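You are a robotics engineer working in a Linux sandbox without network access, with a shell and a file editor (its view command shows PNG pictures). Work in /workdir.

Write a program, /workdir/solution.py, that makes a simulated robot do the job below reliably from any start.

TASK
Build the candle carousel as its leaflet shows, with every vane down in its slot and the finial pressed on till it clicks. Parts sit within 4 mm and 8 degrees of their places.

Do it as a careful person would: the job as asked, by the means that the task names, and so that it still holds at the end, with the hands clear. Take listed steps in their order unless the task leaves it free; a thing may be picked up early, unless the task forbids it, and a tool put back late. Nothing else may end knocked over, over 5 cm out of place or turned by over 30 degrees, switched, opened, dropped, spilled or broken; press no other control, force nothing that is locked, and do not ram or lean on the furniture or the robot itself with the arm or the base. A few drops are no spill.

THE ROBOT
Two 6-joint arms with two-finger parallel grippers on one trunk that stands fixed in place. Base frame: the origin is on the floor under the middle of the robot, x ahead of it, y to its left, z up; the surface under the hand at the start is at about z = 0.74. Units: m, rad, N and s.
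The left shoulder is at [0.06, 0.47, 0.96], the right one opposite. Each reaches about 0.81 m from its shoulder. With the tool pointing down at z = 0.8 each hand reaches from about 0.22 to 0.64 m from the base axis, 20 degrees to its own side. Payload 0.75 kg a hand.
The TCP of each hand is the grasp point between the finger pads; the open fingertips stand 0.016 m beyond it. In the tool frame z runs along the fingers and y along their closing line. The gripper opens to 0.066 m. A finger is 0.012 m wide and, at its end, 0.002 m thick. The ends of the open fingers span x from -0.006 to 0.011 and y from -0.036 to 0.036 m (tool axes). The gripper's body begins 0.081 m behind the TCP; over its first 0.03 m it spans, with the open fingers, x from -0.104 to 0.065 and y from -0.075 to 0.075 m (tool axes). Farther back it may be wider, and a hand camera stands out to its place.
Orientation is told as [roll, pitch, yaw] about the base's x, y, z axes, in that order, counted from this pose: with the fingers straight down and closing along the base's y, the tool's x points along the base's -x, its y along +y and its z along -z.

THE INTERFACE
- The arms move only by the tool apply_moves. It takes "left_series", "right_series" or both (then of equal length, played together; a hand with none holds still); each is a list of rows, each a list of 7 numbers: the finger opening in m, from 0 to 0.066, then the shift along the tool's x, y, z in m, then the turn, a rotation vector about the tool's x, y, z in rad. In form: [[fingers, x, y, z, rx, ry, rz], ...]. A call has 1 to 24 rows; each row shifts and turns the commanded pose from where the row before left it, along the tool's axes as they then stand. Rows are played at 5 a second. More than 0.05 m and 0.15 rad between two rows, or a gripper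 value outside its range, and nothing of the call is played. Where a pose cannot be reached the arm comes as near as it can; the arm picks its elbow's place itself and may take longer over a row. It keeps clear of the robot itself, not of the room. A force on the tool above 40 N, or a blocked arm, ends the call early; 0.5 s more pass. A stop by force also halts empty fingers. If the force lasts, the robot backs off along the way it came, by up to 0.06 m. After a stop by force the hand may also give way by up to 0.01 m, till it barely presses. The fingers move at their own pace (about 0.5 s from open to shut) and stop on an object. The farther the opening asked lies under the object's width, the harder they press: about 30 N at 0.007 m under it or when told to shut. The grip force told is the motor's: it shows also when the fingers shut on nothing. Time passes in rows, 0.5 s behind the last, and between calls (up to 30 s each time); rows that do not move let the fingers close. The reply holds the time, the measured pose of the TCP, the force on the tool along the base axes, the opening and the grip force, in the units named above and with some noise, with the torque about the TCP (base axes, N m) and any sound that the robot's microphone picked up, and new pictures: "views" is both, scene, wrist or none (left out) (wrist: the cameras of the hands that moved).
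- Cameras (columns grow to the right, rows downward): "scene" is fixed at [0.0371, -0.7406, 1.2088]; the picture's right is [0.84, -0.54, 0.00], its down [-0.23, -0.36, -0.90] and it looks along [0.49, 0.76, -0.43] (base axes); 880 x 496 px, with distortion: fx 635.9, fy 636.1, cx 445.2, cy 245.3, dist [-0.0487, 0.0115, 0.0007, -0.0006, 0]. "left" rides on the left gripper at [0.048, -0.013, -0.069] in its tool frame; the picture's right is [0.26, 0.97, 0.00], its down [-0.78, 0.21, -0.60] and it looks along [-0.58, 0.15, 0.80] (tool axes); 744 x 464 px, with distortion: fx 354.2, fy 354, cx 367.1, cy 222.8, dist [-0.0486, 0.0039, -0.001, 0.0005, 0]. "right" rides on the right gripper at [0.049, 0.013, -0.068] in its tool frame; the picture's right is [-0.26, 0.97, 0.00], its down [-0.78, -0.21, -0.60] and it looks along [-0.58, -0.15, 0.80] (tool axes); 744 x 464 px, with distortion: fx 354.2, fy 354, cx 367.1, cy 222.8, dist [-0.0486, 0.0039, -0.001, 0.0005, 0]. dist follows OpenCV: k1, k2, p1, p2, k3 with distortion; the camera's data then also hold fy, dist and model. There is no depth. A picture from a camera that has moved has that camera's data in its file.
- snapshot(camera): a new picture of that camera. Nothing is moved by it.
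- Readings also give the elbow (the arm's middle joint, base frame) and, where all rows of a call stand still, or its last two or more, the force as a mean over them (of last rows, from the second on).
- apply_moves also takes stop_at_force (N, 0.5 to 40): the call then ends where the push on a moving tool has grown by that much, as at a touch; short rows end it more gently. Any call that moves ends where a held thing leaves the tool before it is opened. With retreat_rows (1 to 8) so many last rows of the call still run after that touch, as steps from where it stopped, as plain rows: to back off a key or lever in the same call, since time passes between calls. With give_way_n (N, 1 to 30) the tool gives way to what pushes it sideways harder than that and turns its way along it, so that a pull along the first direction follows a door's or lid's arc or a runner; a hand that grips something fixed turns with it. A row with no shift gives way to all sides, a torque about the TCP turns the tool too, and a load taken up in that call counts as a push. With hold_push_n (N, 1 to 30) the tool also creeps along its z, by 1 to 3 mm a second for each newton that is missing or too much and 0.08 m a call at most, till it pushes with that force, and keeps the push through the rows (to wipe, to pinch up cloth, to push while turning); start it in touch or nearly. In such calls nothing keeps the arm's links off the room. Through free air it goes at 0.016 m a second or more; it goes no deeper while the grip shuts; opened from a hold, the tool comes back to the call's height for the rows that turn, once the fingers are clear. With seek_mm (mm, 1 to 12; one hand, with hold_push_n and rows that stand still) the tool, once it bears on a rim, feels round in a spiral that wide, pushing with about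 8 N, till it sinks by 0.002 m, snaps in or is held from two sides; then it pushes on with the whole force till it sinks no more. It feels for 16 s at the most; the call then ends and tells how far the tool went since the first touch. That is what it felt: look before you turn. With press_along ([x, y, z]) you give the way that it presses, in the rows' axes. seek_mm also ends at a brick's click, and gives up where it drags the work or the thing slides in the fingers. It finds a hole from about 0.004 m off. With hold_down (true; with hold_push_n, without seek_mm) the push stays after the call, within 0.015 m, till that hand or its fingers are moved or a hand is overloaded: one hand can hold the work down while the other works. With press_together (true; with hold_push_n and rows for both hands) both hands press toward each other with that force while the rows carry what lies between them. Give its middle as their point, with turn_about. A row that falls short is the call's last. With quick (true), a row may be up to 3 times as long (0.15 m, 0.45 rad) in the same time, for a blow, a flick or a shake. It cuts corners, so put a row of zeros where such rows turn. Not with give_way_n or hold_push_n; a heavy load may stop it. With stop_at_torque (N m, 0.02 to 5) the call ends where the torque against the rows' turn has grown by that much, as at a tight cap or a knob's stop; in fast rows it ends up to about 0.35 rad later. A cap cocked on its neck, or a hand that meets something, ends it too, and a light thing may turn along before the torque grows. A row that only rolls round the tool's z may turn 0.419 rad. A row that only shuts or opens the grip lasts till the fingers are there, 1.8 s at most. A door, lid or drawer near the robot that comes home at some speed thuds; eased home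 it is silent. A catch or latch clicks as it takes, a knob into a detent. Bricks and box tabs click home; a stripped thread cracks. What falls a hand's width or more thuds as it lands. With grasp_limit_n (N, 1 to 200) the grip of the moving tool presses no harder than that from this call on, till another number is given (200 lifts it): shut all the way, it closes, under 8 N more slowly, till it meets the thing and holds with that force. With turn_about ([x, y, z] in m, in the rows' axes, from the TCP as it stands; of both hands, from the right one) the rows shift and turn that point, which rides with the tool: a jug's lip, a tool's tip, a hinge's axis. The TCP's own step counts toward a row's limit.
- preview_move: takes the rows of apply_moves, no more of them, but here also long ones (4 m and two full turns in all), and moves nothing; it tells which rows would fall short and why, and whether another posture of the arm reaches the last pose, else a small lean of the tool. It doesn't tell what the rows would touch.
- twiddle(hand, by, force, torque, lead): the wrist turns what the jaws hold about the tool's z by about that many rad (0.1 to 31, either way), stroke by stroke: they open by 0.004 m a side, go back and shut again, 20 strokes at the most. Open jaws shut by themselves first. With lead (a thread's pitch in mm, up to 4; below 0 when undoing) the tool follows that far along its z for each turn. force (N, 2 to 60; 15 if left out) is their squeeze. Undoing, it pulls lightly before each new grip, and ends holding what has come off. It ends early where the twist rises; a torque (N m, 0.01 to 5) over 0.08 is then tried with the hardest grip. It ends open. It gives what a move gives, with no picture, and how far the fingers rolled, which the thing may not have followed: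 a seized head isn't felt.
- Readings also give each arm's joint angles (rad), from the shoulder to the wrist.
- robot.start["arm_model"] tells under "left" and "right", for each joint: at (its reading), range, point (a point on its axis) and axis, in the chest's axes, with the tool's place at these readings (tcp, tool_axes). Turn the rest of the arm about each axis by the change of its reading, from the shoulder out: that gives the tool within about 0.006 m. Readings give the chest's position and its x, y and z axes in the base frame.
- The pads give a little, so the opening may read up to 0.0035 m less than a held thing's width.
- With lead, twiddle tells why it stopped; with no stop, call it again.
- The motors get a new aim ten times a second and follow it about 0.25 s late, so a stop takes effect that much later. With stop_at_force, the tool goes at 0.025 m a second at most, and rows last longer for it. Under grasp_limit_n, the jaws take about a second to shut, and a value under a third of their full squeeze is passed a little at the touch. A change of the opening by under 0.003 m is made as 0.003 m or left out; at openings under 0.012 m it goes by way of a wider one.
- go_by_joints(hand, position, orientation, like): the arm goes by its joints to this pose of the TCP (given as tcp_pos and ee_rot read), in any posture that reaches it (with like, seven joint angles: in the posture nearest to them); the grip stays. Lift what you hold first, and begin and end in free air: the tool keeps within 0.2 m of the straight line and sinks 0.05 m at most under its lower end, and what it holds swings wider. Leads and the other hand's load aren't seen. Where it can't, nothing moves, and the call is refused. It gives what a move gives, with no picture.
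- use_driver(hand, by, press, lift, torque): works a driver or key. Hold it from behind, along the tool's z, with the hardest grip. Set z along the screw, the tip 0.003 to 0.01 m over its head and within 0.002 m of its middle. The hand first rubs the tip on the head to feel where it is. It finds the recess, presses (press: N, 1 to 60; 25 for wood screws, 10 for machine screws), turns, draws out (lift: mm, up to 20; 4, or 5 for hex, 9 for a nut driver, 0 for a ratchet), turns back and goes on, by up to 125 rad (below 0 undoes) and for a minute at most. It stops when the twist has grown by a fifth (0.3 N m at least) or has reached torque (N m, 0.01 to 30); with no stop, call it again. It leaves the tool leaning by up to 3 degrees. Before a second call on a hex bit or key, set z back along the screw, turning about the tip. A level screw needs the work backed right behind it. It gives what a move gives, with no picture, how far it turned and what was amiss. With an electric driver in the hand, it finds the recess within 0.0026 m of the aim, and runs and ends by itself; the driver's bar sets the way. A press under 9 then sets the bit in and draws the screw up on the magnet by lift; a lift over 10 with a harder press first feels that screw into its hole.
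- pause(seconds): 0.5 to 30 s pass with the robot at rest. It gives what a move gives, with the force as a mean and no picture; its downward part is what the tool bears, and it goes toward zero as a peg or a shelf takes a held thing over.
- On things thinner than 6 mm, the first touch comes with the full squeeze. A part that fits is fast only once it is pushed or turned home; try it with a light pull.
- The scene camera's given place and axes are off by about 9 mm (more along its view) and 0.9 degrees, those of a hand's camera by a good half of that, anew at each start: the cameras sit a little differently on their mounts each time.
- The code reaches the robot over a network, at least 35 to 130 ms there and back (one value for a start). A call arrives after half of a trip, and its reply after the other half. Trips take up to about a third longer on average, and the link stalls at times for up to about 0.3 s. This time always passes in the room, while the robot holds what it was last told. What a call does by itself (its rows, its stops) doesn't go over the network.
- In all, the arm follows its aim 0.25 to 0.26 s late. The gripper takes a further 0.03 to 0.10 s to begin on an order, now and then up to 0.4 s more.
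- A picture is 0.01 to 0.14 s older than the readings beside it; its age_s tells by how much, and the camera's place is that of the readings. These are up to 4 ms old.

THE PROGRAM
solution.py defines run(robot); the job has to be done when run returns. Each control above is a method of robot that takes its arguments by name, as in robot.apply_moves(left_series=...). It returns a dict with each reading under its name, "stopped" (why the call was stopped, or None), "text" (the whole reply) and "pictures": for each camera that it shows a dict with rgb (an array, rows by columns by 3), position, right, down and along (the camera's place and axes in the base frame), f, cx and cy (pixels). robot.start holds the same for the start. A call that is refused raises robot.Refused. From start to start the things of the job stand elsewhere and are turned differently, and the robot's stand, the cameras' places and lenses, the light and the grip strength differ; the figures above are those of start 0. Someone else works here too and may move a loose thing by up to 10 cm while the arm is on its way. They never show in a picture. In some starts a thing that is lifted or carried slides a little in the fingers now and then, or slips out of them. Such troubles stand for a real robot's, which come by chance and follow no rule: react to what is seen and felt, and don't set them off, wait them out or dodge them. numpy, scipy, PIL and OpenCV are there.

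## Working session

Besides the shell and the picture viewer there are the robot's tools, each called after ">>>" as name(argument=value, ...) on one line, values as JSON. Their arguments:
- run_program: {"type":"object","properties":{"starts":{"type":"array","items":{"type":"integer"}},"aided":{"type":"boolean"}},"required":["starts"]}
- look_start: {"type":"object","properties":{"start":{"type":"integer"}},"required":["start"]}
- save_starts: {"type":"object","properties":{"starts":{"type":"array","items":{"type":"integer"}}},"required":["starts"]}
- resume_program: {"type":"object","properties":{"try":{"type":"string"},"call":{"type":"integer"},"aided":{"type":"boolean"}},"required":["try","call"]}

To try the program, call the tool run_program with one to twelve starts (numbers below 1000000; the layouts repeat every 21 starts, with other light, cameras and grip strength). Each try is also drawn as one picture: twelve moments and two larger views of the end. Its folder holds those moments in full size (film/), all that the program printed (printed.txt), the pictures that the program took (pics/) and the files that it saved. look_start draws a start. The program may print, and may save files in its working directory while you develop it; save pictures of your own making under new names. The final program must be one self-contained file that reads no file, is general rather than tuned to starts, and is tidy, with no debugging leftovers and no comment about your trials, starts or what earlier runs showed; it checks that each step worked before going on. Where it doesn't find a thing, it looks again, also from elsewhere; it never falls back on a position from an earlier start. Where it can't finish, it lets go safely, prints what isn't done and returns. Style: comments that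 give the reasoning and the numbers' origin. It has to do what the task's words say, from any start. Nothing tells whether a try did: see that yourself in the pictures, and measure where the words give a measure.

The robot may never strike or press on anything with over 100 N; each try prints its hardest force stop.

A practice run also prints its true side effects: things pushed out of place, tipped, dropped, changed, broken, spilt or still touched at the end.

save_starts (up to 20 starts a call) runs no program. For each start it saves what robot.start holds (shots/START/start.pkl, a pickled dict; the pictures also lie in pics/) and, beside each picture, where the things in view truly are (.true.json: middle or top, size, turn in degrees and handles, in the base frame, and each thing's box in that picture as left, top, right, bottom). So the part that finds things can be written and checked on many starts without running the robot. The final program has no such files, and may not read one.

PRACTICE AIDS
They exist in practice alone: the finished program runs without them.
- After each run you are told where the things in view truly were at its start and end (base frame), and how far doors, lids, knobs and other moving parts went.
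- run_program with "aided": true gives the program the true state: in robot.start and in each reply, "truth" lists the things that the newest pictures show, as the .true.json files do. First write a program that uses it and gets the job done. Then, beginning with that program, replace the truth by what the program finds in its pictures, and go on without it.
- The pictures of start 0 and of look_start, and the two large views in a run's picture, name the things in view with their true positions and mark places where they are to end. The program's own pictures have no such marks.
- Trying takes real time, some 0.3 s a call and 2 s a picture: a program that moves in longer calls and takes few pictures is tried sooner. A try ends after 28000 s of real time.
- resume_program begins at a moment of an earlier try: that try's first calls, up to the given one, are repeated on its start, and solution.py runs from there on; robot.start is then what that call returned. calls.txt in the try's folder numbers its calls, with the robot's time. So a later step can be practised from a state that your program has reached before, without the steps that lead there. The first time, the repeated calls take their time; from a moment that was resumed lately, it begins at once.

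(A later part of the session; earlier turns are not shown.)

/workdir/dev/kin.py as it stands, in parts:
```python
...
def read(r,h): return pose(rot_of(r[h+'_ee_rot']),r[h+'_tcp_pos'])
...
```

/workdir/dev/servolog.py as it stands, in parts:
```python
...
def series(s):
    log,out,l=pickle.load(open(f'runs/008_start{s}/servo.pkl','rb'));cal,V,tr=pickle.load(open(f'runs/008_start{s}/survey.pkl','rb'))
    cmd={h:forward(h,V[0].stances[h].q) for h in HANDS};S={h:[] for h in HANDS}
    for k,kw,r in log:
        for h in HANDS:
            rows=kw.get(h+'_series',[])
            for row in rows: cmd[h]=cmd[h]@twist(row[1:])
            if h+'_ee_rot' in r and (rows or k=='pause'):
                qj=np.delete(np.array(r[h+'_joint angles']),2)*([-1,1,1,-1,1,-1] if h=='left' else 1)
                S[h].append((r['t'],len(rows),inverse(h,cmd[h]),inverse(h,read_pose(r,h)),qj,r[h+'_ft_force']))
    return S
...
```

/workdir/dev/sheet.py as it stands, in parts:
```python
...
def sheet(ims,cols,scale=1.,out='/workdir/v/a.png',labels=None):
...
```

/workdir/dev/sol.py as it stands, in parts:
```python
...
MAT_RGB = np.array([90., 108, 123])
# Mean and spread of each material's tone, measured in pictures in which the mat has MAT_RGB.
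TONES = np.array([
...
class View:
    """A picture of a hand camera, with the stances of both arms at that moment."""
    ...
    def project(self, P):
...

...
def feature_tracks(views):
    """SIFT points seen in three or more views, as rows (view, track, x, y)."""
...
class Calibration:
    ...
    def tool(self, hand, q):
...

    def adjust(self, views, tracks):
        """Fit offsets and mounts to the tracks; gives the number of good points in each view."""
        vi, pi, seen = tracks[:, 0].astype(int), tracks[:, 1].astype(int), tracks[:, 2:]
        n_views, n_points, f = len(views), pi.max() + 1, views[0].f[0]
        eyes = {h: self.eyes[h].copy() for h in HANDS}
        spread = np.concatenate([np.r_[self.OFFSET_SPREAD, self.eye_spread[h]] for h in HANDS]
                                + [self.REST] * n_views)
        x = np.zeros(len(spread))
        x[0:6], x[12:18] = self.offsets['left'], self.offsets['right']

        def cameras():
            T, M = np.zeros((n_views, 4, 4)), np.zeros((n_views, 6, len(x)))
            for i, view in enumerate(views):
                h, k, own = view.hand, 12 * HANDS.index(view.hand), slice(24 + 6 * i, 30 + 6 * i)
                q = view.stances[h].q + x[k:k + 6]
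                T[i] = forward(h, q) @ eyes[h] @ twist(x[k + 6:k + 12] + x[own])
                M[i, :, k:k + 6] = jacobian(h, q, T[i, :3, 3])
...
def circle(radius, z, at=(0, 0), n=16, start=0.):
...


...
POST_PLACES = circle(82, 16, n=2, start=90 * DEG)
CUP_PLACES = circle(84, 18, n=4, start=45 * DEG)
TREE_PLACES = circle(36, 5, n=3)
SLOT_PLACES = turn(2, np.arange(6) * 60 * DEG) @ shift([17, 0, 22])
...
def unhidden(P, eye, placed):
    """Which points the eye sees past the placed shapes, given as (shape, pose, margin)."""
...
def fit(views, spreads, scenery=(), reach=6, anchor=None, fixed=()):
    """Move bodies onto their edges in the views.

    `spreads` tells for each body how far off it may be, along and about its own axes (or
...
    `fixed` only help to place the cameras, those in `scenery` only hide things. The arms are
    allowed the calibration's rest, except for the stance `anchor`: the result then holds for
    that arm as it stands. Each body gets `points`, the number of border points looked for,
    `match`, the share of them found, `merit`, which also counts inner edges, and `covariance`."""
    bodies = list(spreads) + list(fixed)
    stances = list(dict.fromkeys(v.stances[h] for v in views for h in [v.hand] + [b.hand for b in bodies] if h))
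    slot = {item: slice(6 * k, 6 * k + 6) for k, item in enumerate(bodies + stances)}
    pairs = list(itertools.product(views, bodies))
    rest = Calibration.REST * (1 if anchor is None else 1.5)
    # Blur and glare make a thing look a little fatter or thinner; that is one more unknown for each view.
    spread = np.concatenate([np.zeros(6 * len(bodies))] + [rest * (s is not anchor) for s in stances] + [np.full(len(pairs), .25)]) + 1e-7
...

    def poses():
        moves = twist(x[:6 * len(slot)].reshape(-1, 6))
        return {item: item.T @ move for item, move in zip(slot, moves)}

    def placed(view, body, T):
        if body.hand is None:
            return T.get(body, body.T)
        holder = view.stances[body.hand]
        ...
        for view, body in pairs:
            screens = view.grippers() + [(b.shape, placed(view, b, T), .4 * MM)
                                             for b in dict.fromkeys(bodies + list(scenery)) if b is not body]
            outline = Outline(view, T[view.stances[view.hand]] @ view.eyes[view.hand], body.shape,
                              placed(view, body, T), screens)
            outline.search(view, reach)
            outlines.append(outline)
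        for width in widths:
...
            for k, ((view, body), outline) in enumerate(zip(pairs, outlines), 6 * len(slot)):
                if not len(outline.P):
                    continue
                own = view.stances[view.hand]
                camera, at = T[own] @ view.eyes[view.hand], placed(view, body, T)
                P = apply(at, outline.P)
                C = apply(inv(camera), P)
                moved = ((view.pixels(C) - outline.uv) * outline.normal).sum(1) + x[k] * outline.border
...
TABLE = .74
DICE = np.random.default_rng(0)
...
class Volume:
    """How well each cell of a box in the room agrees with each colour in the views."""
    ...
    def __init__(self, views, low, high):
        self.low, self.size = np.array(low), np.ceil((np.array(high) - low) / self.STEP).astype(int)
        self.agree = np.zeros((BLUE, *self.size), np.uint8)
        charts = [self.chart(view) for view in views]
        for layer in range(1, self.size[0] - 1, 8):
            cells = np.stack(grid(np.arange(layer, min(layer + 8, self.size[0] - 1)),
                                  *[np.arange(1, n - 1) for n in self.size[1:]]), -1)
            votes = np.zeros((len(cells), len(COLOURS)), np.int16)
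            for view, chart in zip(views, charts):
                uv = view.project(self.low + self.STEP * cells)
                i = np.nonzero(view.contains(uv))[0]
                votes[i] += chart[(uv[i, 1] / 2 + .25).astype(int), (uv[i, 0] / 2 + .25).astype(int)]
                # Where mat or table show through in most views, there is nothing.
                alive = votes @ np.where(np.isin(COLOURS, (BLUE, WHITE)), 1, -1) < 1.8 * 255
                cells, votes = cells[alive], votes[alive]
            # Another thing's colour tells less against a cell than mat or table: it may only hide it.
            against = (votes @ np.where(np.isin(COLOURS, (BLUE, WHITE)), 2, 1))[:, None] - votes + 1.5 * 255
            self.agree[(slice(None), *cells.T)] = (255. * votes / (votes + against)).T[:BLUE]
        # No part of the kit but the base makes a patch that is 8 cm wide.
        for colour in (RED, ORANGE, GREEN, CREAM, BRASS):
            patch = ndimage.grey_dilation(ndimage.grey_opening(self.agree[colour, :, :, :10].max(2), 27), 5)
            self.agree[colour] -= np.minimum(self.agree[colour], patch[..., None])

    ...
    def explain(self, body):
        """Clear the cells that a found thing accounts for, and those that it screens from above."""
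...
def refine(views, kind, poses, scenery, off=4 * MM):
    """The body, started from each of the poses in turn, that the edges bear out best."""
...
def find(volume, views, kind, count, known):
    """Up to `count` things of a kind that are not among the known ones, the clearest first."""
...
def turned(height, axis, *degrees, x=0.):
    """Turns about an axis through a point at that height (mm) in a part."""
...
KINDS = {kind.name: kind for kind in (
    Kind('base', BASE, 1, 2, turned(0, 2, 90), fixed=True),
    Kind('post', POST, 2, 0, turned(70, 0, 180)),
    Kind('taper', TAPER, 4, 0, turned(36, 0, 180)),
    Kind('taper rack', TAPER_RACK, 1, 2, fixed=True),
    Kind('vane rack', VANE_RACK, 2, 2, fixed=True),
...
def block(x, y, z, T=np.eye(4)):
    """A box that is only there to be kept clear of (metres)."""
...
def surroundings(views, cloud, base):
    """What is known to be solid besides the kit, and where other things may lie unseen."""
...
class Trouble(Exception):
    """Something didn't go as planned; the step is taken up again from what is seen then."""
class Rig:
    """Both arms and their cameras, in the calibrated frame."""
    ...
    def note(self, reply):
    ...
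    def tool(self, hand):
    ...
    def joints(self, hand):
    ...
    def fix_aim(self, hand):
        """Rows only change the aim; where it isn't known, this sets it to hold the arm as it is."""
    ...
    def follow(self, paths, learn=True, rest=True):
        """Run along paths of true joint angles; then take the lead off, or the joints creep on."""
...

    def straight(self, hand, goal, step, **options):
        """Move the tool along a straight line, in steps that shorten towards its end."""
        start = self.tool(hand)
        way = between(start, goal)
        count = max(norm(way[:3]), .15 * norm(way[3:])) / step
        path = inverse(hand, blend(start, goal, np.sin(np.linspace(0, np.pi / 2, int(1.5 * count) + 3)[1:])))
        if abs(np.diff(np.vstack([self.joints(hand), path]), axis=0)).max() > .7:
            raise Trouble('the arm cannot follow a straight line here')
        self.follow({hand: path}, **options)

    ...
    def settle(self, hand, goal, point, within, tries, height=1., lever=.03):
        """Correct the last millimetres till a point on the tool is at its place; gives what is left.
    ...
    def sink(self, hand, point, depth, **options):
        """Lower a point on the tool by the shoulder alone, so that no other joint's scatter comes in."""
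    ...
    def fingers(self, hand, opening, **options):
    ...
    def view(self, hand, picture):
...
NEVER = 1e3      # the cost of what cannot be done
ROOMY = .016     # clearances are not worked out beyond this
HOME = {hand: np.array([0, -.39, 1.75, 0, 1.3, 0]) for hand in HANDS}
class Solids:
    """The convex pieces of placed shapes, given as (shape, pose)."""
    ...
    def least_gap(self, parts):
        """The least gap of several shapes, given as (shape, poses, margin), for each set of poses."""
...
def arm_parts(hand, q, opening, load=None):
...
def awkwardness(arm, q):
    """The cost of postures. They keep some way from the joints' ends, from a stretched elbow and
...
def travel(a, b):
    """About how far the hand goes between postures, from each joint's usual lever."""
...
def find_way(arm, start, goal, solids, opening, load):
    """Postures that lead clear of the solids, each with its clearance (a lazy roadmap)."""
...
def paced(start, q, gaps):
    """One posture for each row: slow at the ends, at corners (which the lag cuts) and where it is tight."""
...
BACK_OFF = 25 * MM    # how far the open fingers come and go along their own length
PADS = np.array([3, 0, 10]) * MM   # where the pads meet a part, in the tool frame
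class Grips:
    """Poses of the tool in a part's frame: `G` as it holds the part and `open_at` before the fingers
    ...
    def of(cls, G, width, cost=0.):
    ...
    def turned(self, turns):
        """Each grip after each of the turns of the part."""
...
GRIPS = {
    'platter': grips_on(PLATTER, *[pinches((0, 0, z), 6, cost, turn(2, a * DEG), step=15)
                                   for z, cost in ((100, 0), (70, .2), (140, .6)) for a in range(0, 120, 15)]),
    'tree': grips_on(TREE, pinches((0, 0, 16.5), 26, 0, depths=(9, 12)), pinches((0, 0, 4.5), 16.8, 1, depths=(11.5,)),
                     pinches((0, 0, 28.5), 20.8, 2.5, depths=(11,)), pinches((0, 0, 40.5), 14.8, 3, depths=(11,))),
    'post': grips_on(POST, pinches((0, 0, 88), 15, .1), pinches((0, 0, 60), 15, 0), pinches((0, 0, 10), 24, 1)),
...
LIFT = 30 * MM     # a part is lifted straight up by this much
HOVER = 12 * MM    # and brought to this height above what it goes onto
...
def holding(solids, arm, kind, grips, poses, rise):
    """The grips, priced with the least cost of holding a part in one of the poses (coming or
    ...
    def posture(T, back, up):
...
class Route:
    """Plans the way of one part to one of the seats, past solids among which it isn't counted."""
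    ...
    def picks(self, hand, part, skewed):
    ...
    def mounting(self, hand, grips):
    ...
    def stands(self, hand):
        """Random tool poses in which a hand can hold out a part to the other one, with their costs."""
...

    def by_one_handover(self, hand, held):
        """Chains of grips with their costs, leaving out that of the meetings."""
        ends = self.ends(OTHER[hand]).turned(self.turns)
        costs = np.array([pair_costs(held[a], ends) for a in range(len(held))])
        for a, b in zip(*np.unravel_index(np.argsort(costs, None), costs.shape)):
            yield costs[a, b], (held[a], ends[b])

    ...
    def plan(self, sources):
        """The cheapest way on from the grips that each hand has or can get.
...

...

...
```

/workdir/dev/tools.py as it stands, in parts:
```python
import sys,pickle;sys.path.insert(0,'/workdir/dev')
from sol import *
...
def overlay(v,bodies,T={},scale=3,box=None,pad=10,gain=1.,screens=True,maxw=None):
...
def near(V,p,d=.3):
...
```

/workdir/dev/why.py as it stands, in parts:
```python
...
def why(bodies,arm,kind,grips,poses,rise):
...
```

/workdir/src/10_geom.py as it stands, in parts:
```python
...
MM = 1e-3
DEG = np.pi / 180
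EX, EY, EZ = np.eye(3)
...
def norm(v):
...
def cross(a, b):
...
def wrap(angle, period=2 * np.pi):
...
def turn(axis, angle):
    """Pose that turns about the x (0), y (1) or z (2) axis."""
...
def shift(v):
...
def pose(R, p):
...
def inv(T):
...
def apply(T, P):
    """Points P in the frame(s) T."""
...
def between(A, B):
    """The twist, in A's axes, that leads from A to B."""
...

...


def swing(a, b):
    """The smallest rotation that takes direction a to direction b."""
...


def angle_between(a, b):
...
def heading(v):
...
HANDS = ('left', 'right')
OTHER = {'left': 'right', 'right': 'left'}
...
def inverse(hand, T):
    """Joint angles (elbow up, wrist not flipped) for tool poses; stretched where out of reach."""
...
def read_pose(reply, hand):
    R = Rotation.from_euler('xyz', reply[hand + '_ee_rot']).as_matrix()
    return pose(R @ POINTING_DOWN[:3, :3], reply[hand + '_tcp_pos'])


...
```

```bash
cd /workdir
python - <<'E'
def sub(f,a,b,n=1):
    s=open(f).read(); assert a in s,(f,a); open(f,'w').write(s.replace(a,b,n))
f='/workdir/src/50_fit.py'
sub(f,'''    x = np.zeros(len(spread))
''','''    x, prior = np.zeros(len(spread)), np.diag(spread ** -2)
    for body, given in spreads.items():
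        prior[slot[body], slot[body]] = np.linalg.inv(np.diag(given ** 2 + 1e-14) if given.ndim == 1 else given)
''')
sub(f,"[spreads.get(b, np.zeros(6)) for b in bodies]\n                            + [rest","[np.zeros(6 * len(bodies))] + [rest")
sub(f,"T, H, g = poses(), np.diag(spread ** -2), x / spread ** 2","T, H, g = poses(), prior, prior @ x")
sub(f,"along and about its own axes. Bodies in","along and about its own axes (or\n    their covariance). Bodies in")
sub('/workdir/src/10_geom.py',"def swing(a, b):",'''def carried_over(spread, T):
    """The covariance of small twists in a frame, from their spread in a frame T within it."""
    R = T[:3, :3]
    A = np.block([[R, cross(T[:3, 3], R.T).T], [0 * R, R]]) * spread
    return A @ A.T


def swing(a, b):''')
E
cat > src/85_watch.py <<'E'
# ---------------------------------------------------------------------------------------------
# Keeping track of the room
# ---------------------------------------------------------------------------------------------

# Postures of the left arm that show the table from many sides with every joint at varied angles,
# which the calibration needs; the hand stays 0.2 m above the table. The right arm mirrors them.
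SURVEY = np.array([
    [-.92, -.09, 1.85, .46, 1.55, 1.01], [.3, .07, 1.84, -.74, 1.56, .5], [-.29, .08, 1.67, .13, 1.08, 2.19],
    [-.41, .46, 1.01, -.18, 1.57, 2.26], [-.8, .47, 1.21, .7, 1.21, 2.07], [-.78, .31, 1.3, -.08, 1.36, 2.62],
    [.09, .09, 1.82, -.76, 1.06, -1.62], [-.81, -.49, 2.4, .64, .59, -2.2], [-.9, .09, 1.66, .05, .87, -1.07]])
# In these orders the arms are never in each other's way.
SURVEYS = {'left': SURVEY, 'right': SURVEY[[0, 8, 4, 7, 6, 2, 5, 3, 1]] * (-1, 1, 1, -1, 1, -1)}


def upright(T):
    return pose(swing(T[:3, 2], EZ) @ T[:3, :3], T[:3, 3])


def lay_to_rest(body):
    """Put right what pictures leave open: no part stands on its tip, and what nearly stands, stands."""
    name, up = body.kind.name, body.T[2, 2]
    if name == 'beam' and abs(body.T[2, 0]) > .8:
        return
    if up < -.8 and name == 'beam':
        body.T = body.T @ turned(5, 1, 180)[0]
    elif up < -.9 and not body.kind.fold:
        body.T = body.T @ body.kind.likes[1]
    if body.T[2, 2] > np.cos(9 * DEG) and name != 'vane':
        middle = shift(body.shape.middle)
        body.T = upright(body.T @ middle) @ inv(middle)


class Watch:
    """The rig, and what it knows of the things around it."""

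    def __init__(self, robot):
        self.rig, self.things, self.around, self.doubtful = Rig(robot), [], [], []
        self.arms, self.mounted = self.rig.arms, {}

    def load(self, hand):
        return next((body for body in self.things if body.hand == hand), None)

    def all_of(self, name):
        return [body for body in self.things if body.kind.name == name]

    def loose(self, name):
        return [body for body in self.all_of(name) if body not in self.mounted]

    def solids(self, without=None, arms=(), wary=True):
        """Everything that stands in the room, and the given arms with what they hold."""
        placed = [(body.shape, body.pose(self.rig.stances)) for body in self.things + self.around + wary * self.doubtful
                  if body is not without and body.hand in (None, *arms)]
        for hand in arms:
            placed += [part[:2] for part in arm_parts(hand, self.rig.joints(hand), self.arms[hand].stance.opening)]
        return Solids(placed)

    def go(self, hand, goal):
        """Take an arm to a posture, round whatever is in its way."""
        start, arm = self.rig.joints(hand), self.arms[hand]
        if travel(start, goal) > 3 * MM:
            self.rig.fix_aim(hand)
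            way = find_way(arm, start, goal, self.solids(arms=[OTHER[hand]]), arm.stance.opening, self.load(hand))
            self.rig.follow({hand: paced(start, *way)})

    def go_home(self, hand):
        if travel(self.rig.joints(hand), HOME[hand]) > .03:
            self.go(hand, HOME[hand])

    def vantage(self, hand, P, distance, seen_from=(), coming=()):
        """A posture from which a hand's camera sees most of the points P, from a new side; it
        leaves room for the shapes that are `coming`. None if there is no such posture."""
        arm, n, point = self.arms[hand], 6000, P.mean(0)
        azimuth, rise = DICE.uniform(-np.pi, np.pi, n), DICE.uniform(15, 80, n) * DEG
        far = distance * DICE.uniform(.9, 1.9, n)
        # The points are put a little above the picture's middle, clear of the camera's own fingers.
        eyes = (shift(point) @ turn(2, azimuth) @ turn(1, rise + np.pi / 2) @ shift(-np.outer(far, EZ))
                @ turn(2, DICE.uniform(-np.pi, np.pi, n)) @ turn(0, -.15))
        q = inverse(hand, eyes @ inv(self.rig.calibration.eyes[hand]))
        costs = awkwardness(arm, q) + 2 * far / distance + .7 * travel(q, self.rig.joints(hand))
        for eye in seen_from:
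            apart = angle_between(eyes[:, :3, 3] - point, eye - point)
            costs += 4 * (1 - np.sin(apart)) ** 2 / len(seen_from) ** .5
        solids = Solids(self.solids(arms=[OTHER[hand]]).placed + list(coming))
        order = np.argsort(costs)[:min(250, (costs < NEVER).sum())]
        order = order[solids.least_gap(arm_parts(hand, q[order], arm.stance.opening)) >= ROOMY][:30]
        screens = [(shape, T, 0.) for shape, T in solids.placed[:len(solids.placed) - len(coming)]]
        for k in order:
            costs[k] += 6 * (1 - unhidden(P, eyes[k, :3, 3], screens).mean())
        return q[order[costs[order].argmin()]] if len(order) else None

    def survey(self):
        """Look round with both arms, calibrate them and find the kit."""
        rig = self.rig
        views = [rig.view(hand, rig.robot.start['pictures'][hand]) for hand in HANDS]
        for k in range(len(SURVEY) + 1):
            ends = {hand: (rig.joints(hand), np.vstack([SURVEYS[hand], HOME[hand]])[k]) for hand in HANDS}
            count = int(max(max(travel(a, b) / .033, abs(b - a).sum() / .12) for a, b in ends.values())) + 4
            along = .5 - .5 * np.cos(np.linspace(0, np.pi, count + 1)[1:, None])
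            rig.follow({hand: a + (b - a) * along for hand, (a, b) in ends.items()})
            views += rig.look(*HANDS * (k < len(SURVEY)))
        rig.calibration.adjust(views, feature_tracks(views))
        rig.note(rig.reply)
        self.detect(views, Volume(views, (.17, -.54, TABLE - .009), (.82, .56, .9)))
        if not self.all_of('base'):
            raise Trouble('the base is not to be seen')
        self.base = self.all_of('base')[0]
        self.base.T = pose(turn(2, wrap(heading(self.base.T[:3, 0]), np.pi)), self.base.T[:3, 3])
        self.mounted[self.base] = None
        self.around, self.doubtful = surroundings(views, rig.calibration.cloud, self.base)

    def detect(self, views, volume):
        """Add what is still missing of the kit, as far as the volume shows it."""
        for body in self.things:
            if body.hand is None:
                volume.explain(body)
        for name, kind in KINDS.items():
            standing = [body for body in self.things if body.hand is None]
            tapers = np.array([body.T[:3, 3] for body in self.loose('taper')])
            if name == 'taper rack' and len(tapers) == 4 and self.all_of('base') and not self.all_of(name):
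                # It is much hidden, but lies along the tapers that stand in it.
                along = np.linalg.svd(tapers - tapers.mean(0))[2][0]
                T = pose(turn(2, heading(along) + np.pi / 2), np.r_[tapers.mean(0)[:2], self.all_of('base')[0].T[2, 3]])
                found = [refine(views, kind, [T], standing, 2 * MM)]
                volume.explain(found[0])
            else:
                found = find(volume, views, kind, kind.count - len(self.all_of(name)), standing)
            for body in found:
                lay_to_rest(body)
            self.things += found

    def measure(self, views, spreads, hand, fixed=(), reach=8):
        """Fit bodies for the use of one arm as it stands; what is mounted on them moves along."""
        before = {body: body.T for body in spreads}
        poses, _ = fit(views, spreads, self.things, reach, self.arms[hand].stance, fixed)
        for body, T in before.items():
            self.move_riders(body, body.T @ inv(T), spreads)
        return poses

    def move_riders(self, body, move, but=()):
        for rider, support in self.mounted.items():
            if support is body and rider not in but:
                rider.T = move @ rider.T
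                self.move_riders(rider, move, but)
E
cat > src/90_job.py <<'E'
# ---------------------------------------------------------------------------------------------
# The job
# ---------------------------------------------------------------------------------------------

class Step:
    """A step of the leaflet: parts of one kind go onto seats (poses in their support's frame).
    On their way down they meet the support at the heights `entries` above the seat."""

    def __init__(self, name, support, seats, entries, lever=.02):
        self.kind, self.support, self.lever = KINDS[name], support, lever
        self.seats, self.entries = np.array(seats, float).reshape(-1, 4, 4), np.array(entries) * MM
        self.seats[:, :3, 3] *= MM


STEPS = [Step('platter', 'base', shift([0, 0, 19]), [23]),
         Step('tree', 'platter', shift(TREE_PLACES), [10.2]),
         Step('post', 'base', shift(POST_PLACES), [16]),
         Step('beam', 'base', shift([0, 0, 141]), [43, 15], .08),
         Step('taper', 'base', shift(CUP_PLACES), [12]),
         Step('hub', 'platter', shift([0, 0, 157]) @ turn(2, 30 * DEG), [8]),
         Step('vane', 'hub', SLOT_PLACES[0::2], [13.1]),
         Step('vane', 'hub', SLOT_PLACES[1::2], [13.1]),
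         Step('finial', 'hub', shift([0, 0, 22]), [8])]


def in_hand(body, slide, swivel):
    """How far a held part may be off: the pads centre and align it, but it may slide and swivel."""
    return carried_over(np.array([slide, .6 * MM, slide, .04, swivel, .04]), inv(body.T) @ shift(PADS))


class Job(Watch):

    def route(self, step, seats, part, wary=True):
        support = self.all_of(step.support)[0]
        return Route(self.arms, step.kind, self.solids(part, wary=wary), support.T @ seats, step.entries[0])

    def choose(self, step, seats):
        """The loose part that is easiest to take to one of the seats, with its hand and grip."""
        plans = []
        for skewed, wary in ((False, True), (True, True), (True, False)):
            for part in self.loose(step.kind.name):
                route = self.route(step, seats, part, wary)
                cost, hand, chain, _ = route.plan({hand: route.picks(hand, part, skewed) for hand in HANDS})
                plans.append((cost + 2 * (not wary), part, hand, chain, route))
                if cost < 1.5:
                    break
            if plans and min(plan[0] for plan in plans) < 7:
                break
        cost, part, hand, chain, route = min(plans, key=lambda plan: plan[0], default=(NEVER,) * 5)
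        if cost >= NEVER:
            raise Trouble('no way to bring a %s to its place' % step.kind.name)
        T = holding(route.solids, self.arms[hand], step.kind, chain[0], part.T, LIFT)[1][0]
        return part, hand, chain[0], T

    def shut_on(self, hand, width):
        """Shut the fingers; tells whether they stop at about that width."""
        self.rig.fingers(hand, 0)
        return self.holds(hand, width)

    def holds(self, hand, width):
        return max(width - 5 * MM, .5 * MM) < self.arms[hand].stance.opening < width + 4 * MM

    def check_load(self, views, part, slide=2 * MM, swivel=.12):
        """Measure how a part lies in the hand."""
        self.measure(views, {part: in_hand(part, slide, swivel)}, part.hand, reach=12)
        if part.match < .5:
            raise Trouble('the %s is not in the hand as it should be' % part.kind.name)

    def pick(self, part, hand, grip, T):
        rig, arm, relative = self.rig, self.arms[hand], inv(part.T) @ T
        self.go_home(OTHER[hand])
        rig.fingers(hand, grip.opening[0])
        # It looks from some way off first, in case the part has been moved, and again from near.
        stops = inverse(hand, shift(np.outer((.05, .025, 0), EZ)) @ T @ shift(-np.outer((2, 1.6, 1), BACK_OFF * EZ)))
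        fit_for_use = ((awkwardness(arm, stops) < NEVER) & (abs(stops - stops[2]).max(1) < 1)
                       & (self.solids().least_gap(arm_parts(hand, stops, grip.opening[0])) > 12 * MM))
        views = []
        for q in [*stops[:2][fit_for_use[:2]][:1], stops[2]]:
            self.go(hand, q)
            views += rig.look(hand)
            spread = part.kind.spread(2.5 * MM)
            spread[3:5] = np.minimum(spread[3:5], .02 if part.T[2, 2] > .999 else 1)
            self.measure(views, {part: spread}, hand, reach=12)
            if part.match < .55:
                raise Trouble('the %s is not where it was' % part.kind.name)
        goal = part.T @ relative
        rig.straight(hand, goal, 5 * MM)
        rig.settle(hand, goal, PADS, 1 * MM, 3, lever=.02)
        if not self.shut_on(hand, grip.width[0]):
            raise Trouble('the fingers did not get the %s' % part.kind.name)
        part.T, part.hand = inv(grip.G[0]) @ grip.open_at[0] @ inv(rig.tool(hand)) @ part.T, hand
        self.width = grip.width[0]
        rig.straight(hand, shift(LIFT * EZ) @ rig.tool(hand), 5 * MM, learn=False)
        self.check_load(rig.look(hand), part)

    def hand_over(self, part, T, held, taken):
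        rig, giver, taker = self.rig, part.hand, OTHER[part.hand]
        relative = part.T @ held.G[0]
        relative = inv(part.T) @ relative @ inv(held.G[0]) @ taken.G[0]
        self.go_home(taker)
        self.go(giver, inverse(giver, T))
        rig.fingers(taker, taken.opening[0])
        self.go(taker, inverse(taker, rig.tool(giver) @ part.T @ relative @ shift(-BACK_OFF * EZ)))
        poses = self.measure(rig.look(*HANDS), {part: in_hand(part, 1.5 * MM, .06)}, taker, reach=12)
        if part.match < .5:
            raise Trouble('the %s is not in the hand as it should be' % part.kind.name)
        there = poses[self.arms[giver].stance] @ part.T
        rig.straight(taker, there @ relative, 5 * MM)
        rig.settle(taker, there @ relative, PADS, .7 * MM, 4, lever=.02)
        there = inv(rig.tool(taker)) @ there
        if not self.shut_on(taker, taken.width[0]):
            raise Trouble('the fingers did not get the %s' % part.kind.name)
        rig.fingers(giver, held.opening[0])
        part.T, part.hand, self.width = there, taker, taken.width[0]
        rig.straight(giver, rig.tool(giver) @ shift(-BACK_OFF * EZ), 5 * MM, learn=False)
        self.check_load(rig.look(*HANDS), part)

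    def support_spread(self, support):
        spin = .01 if support is self.base else .06
        return np.array([1.5 * MM, 1.5 * MM, 1.5 * MM, .008, .008, spin])

    def mount(self, step, seats, part, T):
        rig, hand, support = self.rig, part.hand, self.all_of(step.support)[0]
        # The seat, with the turn of the part in it that the plan has chosen.
        options = (seats[:, None] @ step.kind.turns).reshape(-1, 4, 4)
        seat = options[norm(between(support.T @ options, T @ part.T) * (30, 30, 30, 1, 1, 1)).argmin()]
        self.go_home(OTHER[hand])
        self.go(hand, inverse(hand, shift((step.entries[0] + HOVER) * EZ) @ T))
        opening = Grips.of(T, self.width).opening[0]
        coming = [part[:2] for back in (0, 1) for part in arm_parts(hand, inverse(hand, T @ shift(-back * BACK_OFF * EZ)), opening)]
        mouth = apply(support.T @ seat, np.vstack([circle(12, step.entries[0] / MM + h, n=8) for h in (0, 10)]) * MM)
        post = self.vantage(OTHER[hand], mouth, .15, [apply(rig.tool(hand), rig.calibration.eyes[hand][:3, 3])], coming)
        if post is not None:
            self.go(OTHER[hand], post)
        cameras = [hand] + [OTHER[hand]] * (post is not None)

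        def look(slide, swivel):
            self.measure(rig.look(*cameras), {part: in_hand(part, slide, swivel), support: self.support_spread(support)}, hand)
            if part.match < .5:
                raise Trouble('the %s is not in the hand as it should be' % part.kind.name)
            return between(support.T @ seat, rig.tool(hand) @ part.T)

        def tool_at(height):
            return shift(height * EZ) @ support.T @ seat @ inv(part.T)

        look(2 * MM, .1)
        for entry in step.entries:
            for _ in range(3):
                # The last millimetres go along the shoulder's arc, so it starts from above on that arc.
                point = apply(part.T, np.zeros(3))
                arc = rig.arc(hand, point)
                goal = shift(3.5 * MM * arc / arc[2]) @ tool_at(entry - .5 * MM)
                if norm(between(rig.tool(hand), goal)[:3]) > 3 * MM:
                    rig.straight(hand, goal, 4 * MM)
                rig.settle(hand, goal, point, .45 * MM, 6, .25, step.lever)
                before = rig.tool(hand) @ inv(tool_at(entry))
                look(.7 * MM, .02)
                change = rig.tool(hand) @ inv(tool_at(entry)) - before
                if norm(apply(change, apply(support.T @ seat, np.zeros(3)))[:2]) < .4 * MM:
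                    break
            rig.sink(hand, point, 8 * MM, learn=False)
            look(1.5 * MM, .05)
        rig.straight(hand, tool_at(-1 * MM), 2.5 * MM, learn=False)
        off = look(1.5 * MM, .05)
        if off[2] > 3 * MM:
            raise Trouble('the %s does not go down' % part.kind.name)
        rig.fingers(hand, opening)
        part.T, part.hand = support.T @ seat, None
        self.mounted[part] = support
        rig.straight(hand, rig.tool(hand) @ shift(-BACK_OFF * EZ), 5 * MM, learn=False)
        self.measure(rig.look(*cameras), {part: part.kind.spread(2 * MM), support: self.support_spread(support)}, hand)
        return between(support.T @ seat, part.T)

    def bring(self, step, seats):
        """Take one part to one of the seats."""
        part, hand, grip, T = self.choose(step, seats)
        self.pick(part, hand, grip, T)
        for _ in range(4):
            route, held = self.route(step, seats, part), Grips.of(inv(part.T), self.width)
            cost, hand, chain, T = route.plan({part.hand: held})
            if cost >= NEVER:
                break
            if len(chain) == 1:
                return self.mount(step, seats, part, route.mounting(hand, held)[1][0])
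            self.hand_over(part, T, *chain[:2])
        raise Trouble('no way to bring the %s to its place' % step.kind.name)

    def free_seats(self, step):
        support = self.all_of(step.support)[0]
        taken = [body.T[:3, 3] for body in self.all_of(step.kind.name) if body in self.mounted]
        return step.seats[[all(norm(T[:3, 3] - p) > 8 * MM for p in taken) for T in support.T @ step.seats]]

    def next_seat(self, step):
        """Of the free seats, the one that would lose most by waiting until the others are taken."""
        seats, support = self.free_seats(step), self.all_of(step.support)[0]
        if len(seats) == 1:
            return seats
        now, losses = self.solids(), []
        for k, seat in enumerate(support.T @ seats):
            later = Solids(now.placed + [(step.kind.shape, T) for T in support.T @ np.delete(seats, k, 0)])
            a, b = (sum(min(holding(solids, arm, step.kind, GRIPS[step.kind.name], seat, step.entries[0] + HOVER)[0].cost.min(), 5)
                        for arm in self.arms.values()) for solids in (now, later))
            losses.append(b - a + seat[0, 3])
        return seats[[np.argmax(losses)]]

    def build(self):
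        for step in STEPS:
            while len(self.free_seats(step)):
                self.bring(step, self.next_seat(step))
E
cat > dev/harness.py <<'E'
"""Development wrapper: logs, checkpoints, stored views."""
import os;os.environ['OMP_NUM_THREADS']=os.environ['OPENBLAS_NUM_THREADS']='1'
import sys,time,pickle,traceback,glob,io
sys.path.insert(0,'/workdir/dev')
import sol
from sol import *
np.set_printoptions(precision=1,suppress=True,linewidth=220)
KNOWN={('kind',n):k for n,k in KINDS.items()};KNOWN.update({('shape',n):k.shape for n,k in KINDS.items()})
IDS={id(v):k for k,v in KNOWN.items()}
class Rec:
    def __init__(s,robot,n=0): s._r=robot;s.start=robot.start;s.Refused=robot.Refused;s.n=n;s.t=robot.start.get('t',0);s.truth=None
    def __getattr__(s,k):
        def f(**kw):
            s.n+=1;r=getattr(s._r,k)(**kw);s.t=r.get('t',s.t)
            if r.get('truth'): s.truth=r['truth']
            t=r.get('text','');x=[l for l in t.splitlines() if any(w in l.lower() for w in('sound','heard','click','thud','short','left the tool'))]
            if r.get('stopped') or x: log('   !',k,r.get('stopped'),x)
            return r
        return f
class P(pickle.Pickler):
    def persistent_id(s,o): return ('robot',) if isinstance(o,Rec) else IDS.get(id(o))
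def dump(o,f):
    with open(f,'wb') as h: P(h).dump(o)
def undump(f,robot=None):
    class U(pickle.Unpickler):
        def persistent_load(s,k): return robot if k==('robot',) else KNOWN[k]
    return U(open(f,'rb')).load()
def _gs(s):
    d={k:v for k,v in s.__dict__.items() if k!='smooth'};d['rgb']=cv2.imencode('.png',d['rgb'])[1];return d
def _ss(s,d):
    s.__dict__.update(d)
    if s.rgb.ndim<3: s.rgb=cv2.imdecode(s.rgb,1)
View.__getstate__=_gs;View.__setstate__=_ss
R=None;LOG=None
def log(*a,show=False):
    global LOG
    if LOG is None: LOG=open('log.txt','w')
    print('%4d %4.0f'%(R.n,R.t) if R else '',*a,file=LOG,flush=True)
    if show: print('%d %.0f'%(R.n,R.t),*a,flush=True)
def mm(x): return np.r_[x[:3]*1e3,x[3:]/DEG]
def wrapm(cls,name):
    def deco(f):
        orig=getattr(cls,name);setattr(cls,name,lambda self,*a,**k:f(orig,self,*a,**k))
    return deco
STATE={'m':0}
@wrapm(Watch,'measure')
def _(orig,s,views,spreads,hand,*a,**k):
    b0={b:b.T for b in spreads};STATE['m']+=1;nm='m_%04d.pkl'%R.n
    P_=orig(s,views,spreads,hand,*a,**k)
    o=' '.join('%s %.2f/%d %s'%(b.kind.name,b.match,b.points,mm(between(T,b.T))) for b,T in b0.items())
    st=[mm(between(x.T,T))[:3] for x,T in P_.items() if isinstance(x,Stance) and x is not s.arms[hand].stance]
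    log('   fit',hand[0],len(views),o,*st)
    dump((views,list(spreads),s.things,{x:T for x,T in P_.items() if isinstance(x,Stance)},b0,spreads),nm);return P_
@wrapm(Rig,'settle')
def _(orig,s,hand,goal,point,*a,**k):
    n=R.n;r=orig(s,hand,goal,point,*a,**k);log('   settle',hand[0],R.n-n,'%.2f'%(r*1e3),(apply(s.tool(hand),point)-apply(goal,point))*1e3);return r
@wrapm(Rig,'sink')
def _(orig,s,hand,point,depth,**k):
    p=apply(s.tool(hand),point);orig(s,hand,point,depth,**k);log('   sink %.1f'%(depth*1e3),(apply(s.tool(hand),point)-p)*1e3,'F',np.array(s.reply[hand+'_ft_force']))
@wrapm(Rig,'straight')
def _(orig,s,hand,goal,*a,**k):
    orig(s,hand,goal,*a,**k);log('   straight',hand[0],(s.tool(hand)-goal)[:3,3]*1e3,'F',np.array(s.reply[hand+'_ft_force']),'o %.1f'%(s.reply[hand+'_opening']*1e3))
@wrapm(Rig,'fingers')
def _(orig,s,hand,o,**k):
    r=orig(s,hand,o,**k);log('   fingers',hand[0],'%.1f->%.1f'%(o*1e3,r*1e3),s.reply[hand+'_grasp_force']);return r
@wrapm(Job,'pick')
def _(orig,s,part,hand,grip,T):
    log(' pick',part.kind.name,hand,part.T[:3,3]*1e3,'up',part.T[2,:3],'w %.1f cost %.1f tilt %.0f skew %.0f'%(grip.width[0]*1e3,grip.cost[0],np.arccos(-T[2,2])/DEG,norm(between(grip.G[0],grip.open_at[0])[3:])/DEG),'at',apply(grip.G[0],PADS)*1e3);return orig(s,part,hand,grip,T)
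@wrapm(Job,'hand_over')
def _(orig,s,part,T,held,taken):
    log(' handover',part.hand,T[:3,3]*1e3,'w %.1f'%(taken.width[0]*1e3),'at',apply(taken.G[0],PADS)*1e3);return orig(s,part,T,held,taken)
@wrapm(Job,'mount')
def _(orig,s,step,seats,part,T):
    log(' mount',part.kind.name,part.hand,seats[0,:3,3]*1e3,'tilt %.0f'%(np.arccos(-T[2,2])/DEG));r=orig(s,step,seats,part,T);log(' mounted',part.kind.name,mm(r),'%.2f'%part.match,show=True);return r
@wrapm(Job,'bring')
def _(orig,s,*a):
    checkpoint(s);return orig(s,*a)
@wrapm(Watch,'detect')
def _(orig,s,views,vol):
    dump((views,s.things),'d_%04d.pkl'%R.n);n=len(s.things);orig(s,views,vol);log(' detect',' '.join('%s %.2f'%(b.kind.name[:4],b.match) for b in s.things[n:]))
def checkpoint(job):
    rp=job.rig.reply;job.rig.reply={k:v for k,v in rp.items() if k!='pictures' and k not in HANDS and k!='scene'};dump(job,'ck_%04d.pkl'%R.n);job.rig.reply=rp;log('checkpoint')
def start(robot):
    """-> job, resumed"""
    global R
    if robot.start.get('t',0)>1:
        run,n=open('/workdir/resume.txt').read().split();R=Rec(robot,int(n));job=undump('/workdir/runs/%s/ck_%04d.pkl'%(run,int(n)),R)
        log('resume; tcp diff',[(np.array(robot.start[h+'_tcp_pos'])-job.rig.reply[h+'_tcp_pos'])*1e3 for h in HANDS] if 'left_tcp_pos' in robot.start else '-');return job,True
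    R=Rec(robot);return Job(R),False
def guarded(f):
    t=time.process_time()
    try: f()
    except Exception as e: log(traceback.format_exc(limit=-4));log('FAILED',repr(e),show=True)
    log('cpu %.0f'%(time.process_time()-t),show=True)
E
cat > solution.py <<'E'
import sys;sys.path.insert(0,'/workdir/dev')
from harness import *
def run(robot):
    job,resumed=start(robot)
    def f():
        if not resumed: job.survey()
        job.build()
    guarded(f)
E
./py -c "import harness"; grep -n "twiddle\|text" dev/sol.py | head; python - <<'E'
import pickle
d=pickle.load(open('/workdir/shots/0/start.pkl','rb'));print([k for k in d]);print(d['text'][:300])
E
```

```text
1286:            short = [line for line in self.reply['text'].splitlines() if 'short' in line or 'reach' in line]
['stopped', 'text', 't', 'left_tcp_pos', 'left_ee_rot', 'left_ft_force', 'left_wrist_torque', 'left_opening', 'left_grasp_force', 'left_joint angles', 'left_elbow', 'right_tcp_pos', 'right_ee_rot', 'right_ft_force', 'right_wrist_torque', 'right_opening', 'right_grasp_force', 'right_joint angles', 'right_elbow', 'chest position', 'chest axes', 'pictures', 'arm_model']
t: 0.0
left_tcp_pos: [0.3294, 0.1299, 0.991]
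left_ee_rot: [0.011, 0.007, -0.002]
left_ft_force: [-0.3, -0.9, -0.1]
left_wrist_torque: [-0.01, -0.01, 0.0]
left_opening: 0.0661
left_grasp_force: 0.1
left_joint angles: [0.901, 0.278, 0.0, 1.433, -0.002, 1.445, 0.899]
left_elbow: [0.1458, 0.3609, 1.232]
```

>>> run_program(starts=[6,2], aided=true)

```text
start 6: the program ran to its end; ended at 196 s after 76 calls; force stops 0; side effects: cc disc is still touched; picture: runs/011_start6/film.png
truly, at the start (base frame, m): carousel platter middle [0.562, -0.203, 0.83], turned -66.0 degrees; wooden tree middle [0.296, 0.066, 0.776], turned -160.0 degrees; wooden tree middle [0.6, 0.044, 0.768], turned -98.0 degrees; wooden tree middle [0.614, -0.005, 0.768], turned -84.0 degrees; turned post middle [0.328, -0.09, 0.818], turned -90.0 degrees; turned post middle [0.328, -0.15, 0.818], turned -90.0 degrees; cross beam middle [0.232, 0.087, 0.753], turned 83.0 degrees; small taper middle [0.253, -0.09, 0.784], turned -90.0 degrees; small taper middle [0.253, -0.14, 0.784], turned -90.0 degrees; small taper middle [0.253, -0.19, 0.784], turned -90.0 degrees; small taper middle [0.253, -0.24, 0.784], turned -90.0 degrees; rotor hub middle [0.42, -0.274, 0.763], turned 30.0 degrees; rotor vane middle [0.278, 0.404, 0.761], turned -170.0 degrees; rotor vane middle [0.294, 0.33, 0.767], turned 0.0 degrees; rotor vane middle [0.33, 0.233, 0.758], turned -14.0 degrees; rotor vane middle [0.558, 0.345, 0.76], turned -140.0 degrees
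truly, at the end (base frame, m): carousel platter middle [0.438, 0.079, 0.853], turned -90.0 degrees; wooden tree middle [0.296, 0.066, 0.776], turned -160.0 degrees; wooden tree middle [0.6, 0.044, 0.768], turned -98.0 degrees; wooden tree middle [0.614, -0.005, 0.768], turned -84.0 degrees; turned post middle [0.328, -0.09, 0.818], turned -90.0 degrees; turned post middle [0.328, -0.15, 0.818], turned -90.0 degrees; cross beam middle [0.232, 0.087, 0.753], turned 83.0 degrees; small taper middle [0.253, -0.09, 0.784], turned -90.0 degrees; small taper middle [0.253, -0.14, 0.784], turned -90.0 degrees; small taper middle [0.253, -0.19, 0.784], turned -90.0 degrees; small taper middle [0.253, -0.24, 0.784], turned -90.0 degrees; rotor hub middle [0.42, -0.274, 0.763], turned 30.0 degrees; rotor vane middle [0.294, 0.33, 0.767], turned 0.0 degrees; rotor vane middle [0.33, 0.233, 0.758], turned -14.0 degrees; rotor vane middle [0.558, 0.345, 0.76], turned -141.0 degrees; rotor vane middle [0.414, 0.405, 0.761], turned 141.0 degrees
76 196 FAILED Trouble('the platter does not go down')
76 196 cpu 45

start 2: the program ran to its end; ended at 191 s after 74 calls; force stops 0; side effects: cc disc is still touched; cc disc does not stay where it was left; picture: runs/011_start2/film.png
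truly, at the start (base frame, m): carousel platter middle [0.619, -0.327, 0.83], turned 4.0 degrees; wooden tree middle [0.657, -0.151, 0.768], turned 3.0 degrees; wooden tree middle [0.596, -0.119, 0.776], turned 128.0 degrees; wooden tree middle [0.657, -0.069, 0.768], turned 26.0 degrees; turned post middle [0.378, -0.14, 0.818], turned -90.0 degrees; turned post middle [0.378, -0.2, 0.818], turned -90.0 degrees; cross beam middle [0.313, 0.03, 0.753], turned -90.0 degrees; small taper middle [0.303, -0.14, 0.784], turned -90.0 degrees; small taper middle [0.303, -0.19, 0.784], turned -90.0 degrees; small taper middle [0.303, -0.24, 0.784], turned -90.0 degrees; small taper middle [0.303, -0.29, 0.784], turned -90.0 degrees; rotor hub middle [0.456, -0.284, 0.763], turned -2.0 degrees; rotor vane middle [0.448, 0.345, 0.759], turned -155.0 degrees; rotor vane middle [0.324, 0.241, 0.759], turned -110.0 degrees; rotor vane middle [0.43, 0.23, 0.761], turned 1.0 degrees; rotor vane middle [0.586, 0.339, 0.758], turned -153.0 degrees
truly, at the end (base frame, m): carousel platter middle [0.491, 0.035, 0.872], turned 30.0 degrees; wooden tree middle [0.657, -0.151, 0.768], turned 3.0 degrees; wooden tree middle [0.596, -0.119, 0.776], turned 128.0 degrees; wooden tree middle [0.657, -0.069, 0.768], turned 26.0 degrees; turned post middle [0.378, -0.14, 0.818], turned -90.0 degrees; turned post middle [0.378, -0.2, 0.818], turned -90.0 degrees; cross beam middle [0.313, 0.03, 0.753], turned -90.0 degrees; small taper middle [0.303, -0.14, 0.784], turned -90.0 degrees; small taper middle [0.303, -0.19, 0.784], turned -90.0 degrees; small taper middle [0.303, -0.24, 0.784], turned -90.0 degrees; small taper middle [0.303, -0.29, 0.784], turned -90.0 degrees; rotor hub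 middle [0.456, -0.284, 0.763], turned -2.0 degrees; rotor vane middle [0.448, 0.345, 0.759], turned -155.0 degrees; rotor vane middle [0.324, 0.241, 0.759], turned -110.0 degrees; rotor vane middle [0.43, 0.23, 0.761], turned 1.0 degrees; rotor vane middle [0.586, 0.339, 0.758], turned -153.0 degrees
74 191 FAILED Trouble('the platter is not in the hand as it should be')
74 191 cpu 45
```

```bash
cd /workdir; for s in 6 2; do cat runs/011_start$s/log.txt | cut -c1-230 | grep -v '^  File\|^    \w'; done; head -5 runs/011_start6/calls.txt | cut -c1-200; tail -2 runs/011_start6/calls.txt | cut -c1-200
```

```text
  42  114  detect base 0.94 post 0.86 post 0.84 tape 0.89 tape 0.82 tape 0.80 tape 0.80 tape 0.81 vane 0.78 vane 0.72 plat 0.85 hub 0.98 tree 0.75 tree 0.74 tree 0.73 fini 0.68 vane 0.97 vane 0.96 vane 0.96 vane 0.91 vane 0.89 van
  42  114 checkpoint
  42  114  pick platter right [ 564.5 -197.   750.2] up [ 0. -0.  1.] w 6.0 cost 0.1 tilt 30 skew 0 at [ 0.4  0.4 99.1]
  43  145    fingers r 14.0->14.0 0.0
  46  151    fit r 1 platter 0.95/105 [-0.2 -0.3 -0.6 -0.2 -0.2 -0. ]
  48  154    fit r 2 platter 0.95/402 [-0.1  0.8  0.2  0.   0.1 -0.1] [-0.4  0.3 -0.2]
  49  157    straight r [-0.6  0.1  2.4] F [-4.4 -0.9 -1. ] o 14.0
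  52  162    settle r 3 1.06 [-0.2 -0.7  0.4]
  53  163    fingers r 0.0->4.7 33.7
  54  166    straight r [-0.  -1.1  0.3] F [ 2.2  1.6 -1.7] o 4.7
  55  166    fit r 1 platter 0.90/245 [ 1.  -0.9  0.5 -0.6 -0.6 -0.2]
  55  166  mount platter right [ 0.  0. 19.] tilt 29
  61  179    fit r 2 platter 0.91/638 [-0.1 -0.4  0.5 -0.3  0.   0.1] base 0.81/296 [ 0.4 -1.  -2.1 -0.3 -0.   0.2] [-0.2  0.   2.6]
  62  181    straight r [1.  0.2 2.6] F [ 7.9 13.   1. ] o 4.7
  68  190    settle r 6 0.87 [0.4 0.9 0.9]
  70  190    fit r 2 platter 0.91/630 [ 0.1  0.  -0.1 -0.  -0.   0. ] base 0.79/369 [ 0.1  0.2  0.1  0.  -0.1 -0. ] [-0.1  0.   2.5]
  71  192    sink 8.0 [-1.5 -2.1 -9.1] F [11.7 19.7  1.6]
  73  192    fit r 2 platter 0.92/630 [ 0.4  0.7 -0.1  0.4 -0.2  0.1] base 0.80/467 [-0.   0.1  0.5  0.   0.   0. ] [-0.1 -0.5  2. ]
  74  196    straight r [ 0.3 -0.3  4.3] F [-10.5 -16.4  -2.8] o 4.7
  76  196    fit r 2 platter 0.92/638 [-0.2 -0.2  0.2 -0.1  0.1 -0.2] base 0.80/578 [-0.   0.1 -0.5 -0.1 -0.  -0. ] [0.2 0.1 2.5]
  76  196 Traceback (most recent call last):
           ~~~~~~~~~~^^^^^^^^^^^^^^^^^^^^^^^^^^^^^^^^^^^^^^^^^^^^^^^^^^^^^
                                                               ~^^^^^^^^^^^^^^^^^^
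                                                                                                    ~~~~^^^^^^^^^^^^^^^^^^^^^
sol.Trouble: the platter does not go down

  76  196 FAILED Trouble('the platter does not go down')
  76  196 cpu 45
  42  112  detect base 0.90 post 0.86 post 0.82 tape 0.86 tape 0.85 tape 0.85 tape 0.82 tape 0.89 vane 0.81 vane 0.70 plat 0.92 hub 0.98 beam 0.92 tree 0.81 tree 0.78 tree 0.78 fini 0.75 vane 0.96 vane 0.94 vane 0.92 vane 0.87 van
  42  112 checkpoint
  42  112  pick platter right [ 620.8 -327.2  747.3] up [ 0. -0.  1.] w 6.0 cost 0.0 tilt 30 skew 0 at [ 0.4  0.4 99.1]
  43  143    fingers r 14.0->14.0 0.0
  46  148    fit r 1 platter 0.97/94 [-1.1 -0.5  0.2  0.   0.3  0. ]
  48  151    fit r 2 platter 0.96/380 [ 0.6  0.1 -0.4 -0.2 -0.5 -0.4] [-0.2 -0.3 -0.1]
  49  154    straight r [ 0.9 -1.3  2.2] F [ 3.4  0.1 -0.1] o 14.0
  50  156    settle r 1 0.71 [-0.3 -0.1  0.6]
  51  157    fingers r 0.0->4.8 33.1
  52  160    straight r [ 0.7  0.4 -0.9] F [ 2.   1.3 -2.6] o 4.8
  53  160    fit r 1 platter 0.74/208 [-0.7 -0.5  0.1  0.1  0.3 -0.2]
  53  160  mount platter right [ 0.  0. 19.] tilt 30
  59  172    fit r 2 platter 0.97/595 [ 0.4 -0.4  0.6 -0.2 -0.2  0.4] base 0.95/440 [-0.4 -0.6 -0.1 -0.   0.2  0. ] [ 1.5 -0.1  0.8]
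  60  175    straight r [ 0.2 -0.7 -1.3] F [ -8.8 -10.5  -4.6] o 4.8
  66  183    settle r 6 0.75 [0.2 0.6 0.1]
  68  183    fit r 2 platter 0.97/617 [ 0.  -0.1  0.1 -0.   0.   0.1] base 0.95/605 [-0.1  0.2 -0.1  0.1  0.1  0.1] [1.4 0.1 1. ]
  69  186    sink 8.0 [-1.1  1.  -2.6] F [ 0.2  1.1 -0.4]
  71  186    fit r 2 platter 0.97/622 [ 0.1 -0.  -0.  -0.  -0.   0. ] base 0.94/640 [-0.2 -0.3 -0.1 -0.1 -0.   0. ] [1.3 0.4 1.3]
  72  191    straight r [ 3.5  5.3 23.9] F [6.6 8.2 7.7] o 4.8
  74  191    fit r 2 platter 0.22/602 [ 3.1  0.3 -0.1  0.3 -1.1  1.7] base 0.92/581 [ 1.   0.7 -0.6 -0.1 -0.1 -0.1] [ 0.4 -0.4  0.9]
  74  191 Traceback (most recent call last):
                                                               ~^^^^^^^^^^^^^^^^^^
                                                                                                    ~~~~^^^^^^^^^^^^^^^^^^^^^
sol.Trouble: the platter is not in the hand as it should be

  74  191 FAILED Trouble('the platter is not in the hand as it should be')
  74  191 cpu 45
1 5.5 s apply_moves
2 9.2 s apply_moves
3 9.3 s snapshot
4 9.4 s snapshot
5 14.9 s apply_moves
75 196.2 s snapshot
76 196.3 s snapshot
```

```bash
cd /workdir; cat > dev/showm.py <<'E'
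from harness import *
from tools import overlay,sheet
def loadm(run,n): return undump('/workdir/runs/%s/m_%04d.pkl'%(run,n))
if __name__=='__main__':
    run=sys.argv[1];ims=[];lab=[];full='f' in sys.argv
    for n in [int(a) for a in sys.argv[2:] if a.isdigit()]:
        views,bodies,things,T,b0,sp=loadm(run,n)
        if len(bodies)>1:
            P=[b.pose(views[0].stances) for b in bodies];print(n,mm(between(P[1],P[0])),'sd',np.sqrt(np.diag(bodies[0].covariance))[:3]*1e3)
        for v in views:
            b=bodies[0];c=v.project(apply(b.pose(v.stances),np.array([[0,0,0.]])))[0].astype(int);c=np.clip(c,(150,110),(594,354))
            ims.append(overlay(v,bodies,T,1 if full else 2.3,box=[0,0,744,464] if full else [c[0]-150,c[1]-110,c[0]+150,c[1]+110],gain=1.4));lab.append('%d %s'%(n,v.hand))
    sheet(ims,2,labels=lab)
E
./py dev/showm.py 011_start6 61 70 73 76; ./py dev/showm.py 011_start2 59 68 71
```

```text
61 [-0.67  0.04 54.7  -0.1   0.2   0.11] sd [0.08 0.06 0.12]
70 [ 1.    1.36 45.68  0.05  0.51  1.15] sd [0.07 0.05 0.1 ]
73 [-0.21 -0.1  35.99 -0.06  0.89  1.28] sd [0.06 0.04 0.08]
76 [ 0.06 -0.12 23.02  0.29  0.09 -0.12] sd [0.05 0.04 0.08]
59 [  -0.52    0.95   56.59   -0.1     0.21 -119.63] sd [0.14 0.08 0.2 ]
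68 [   0.55    1.07   45.23    0.27   -0.46 -118.68] sd [0.09 0.05 0.13]
71 [  -0.36    2.2    42.73    0.1    -0.05 -118.73] sd [0.08 0.05 0.12]
```

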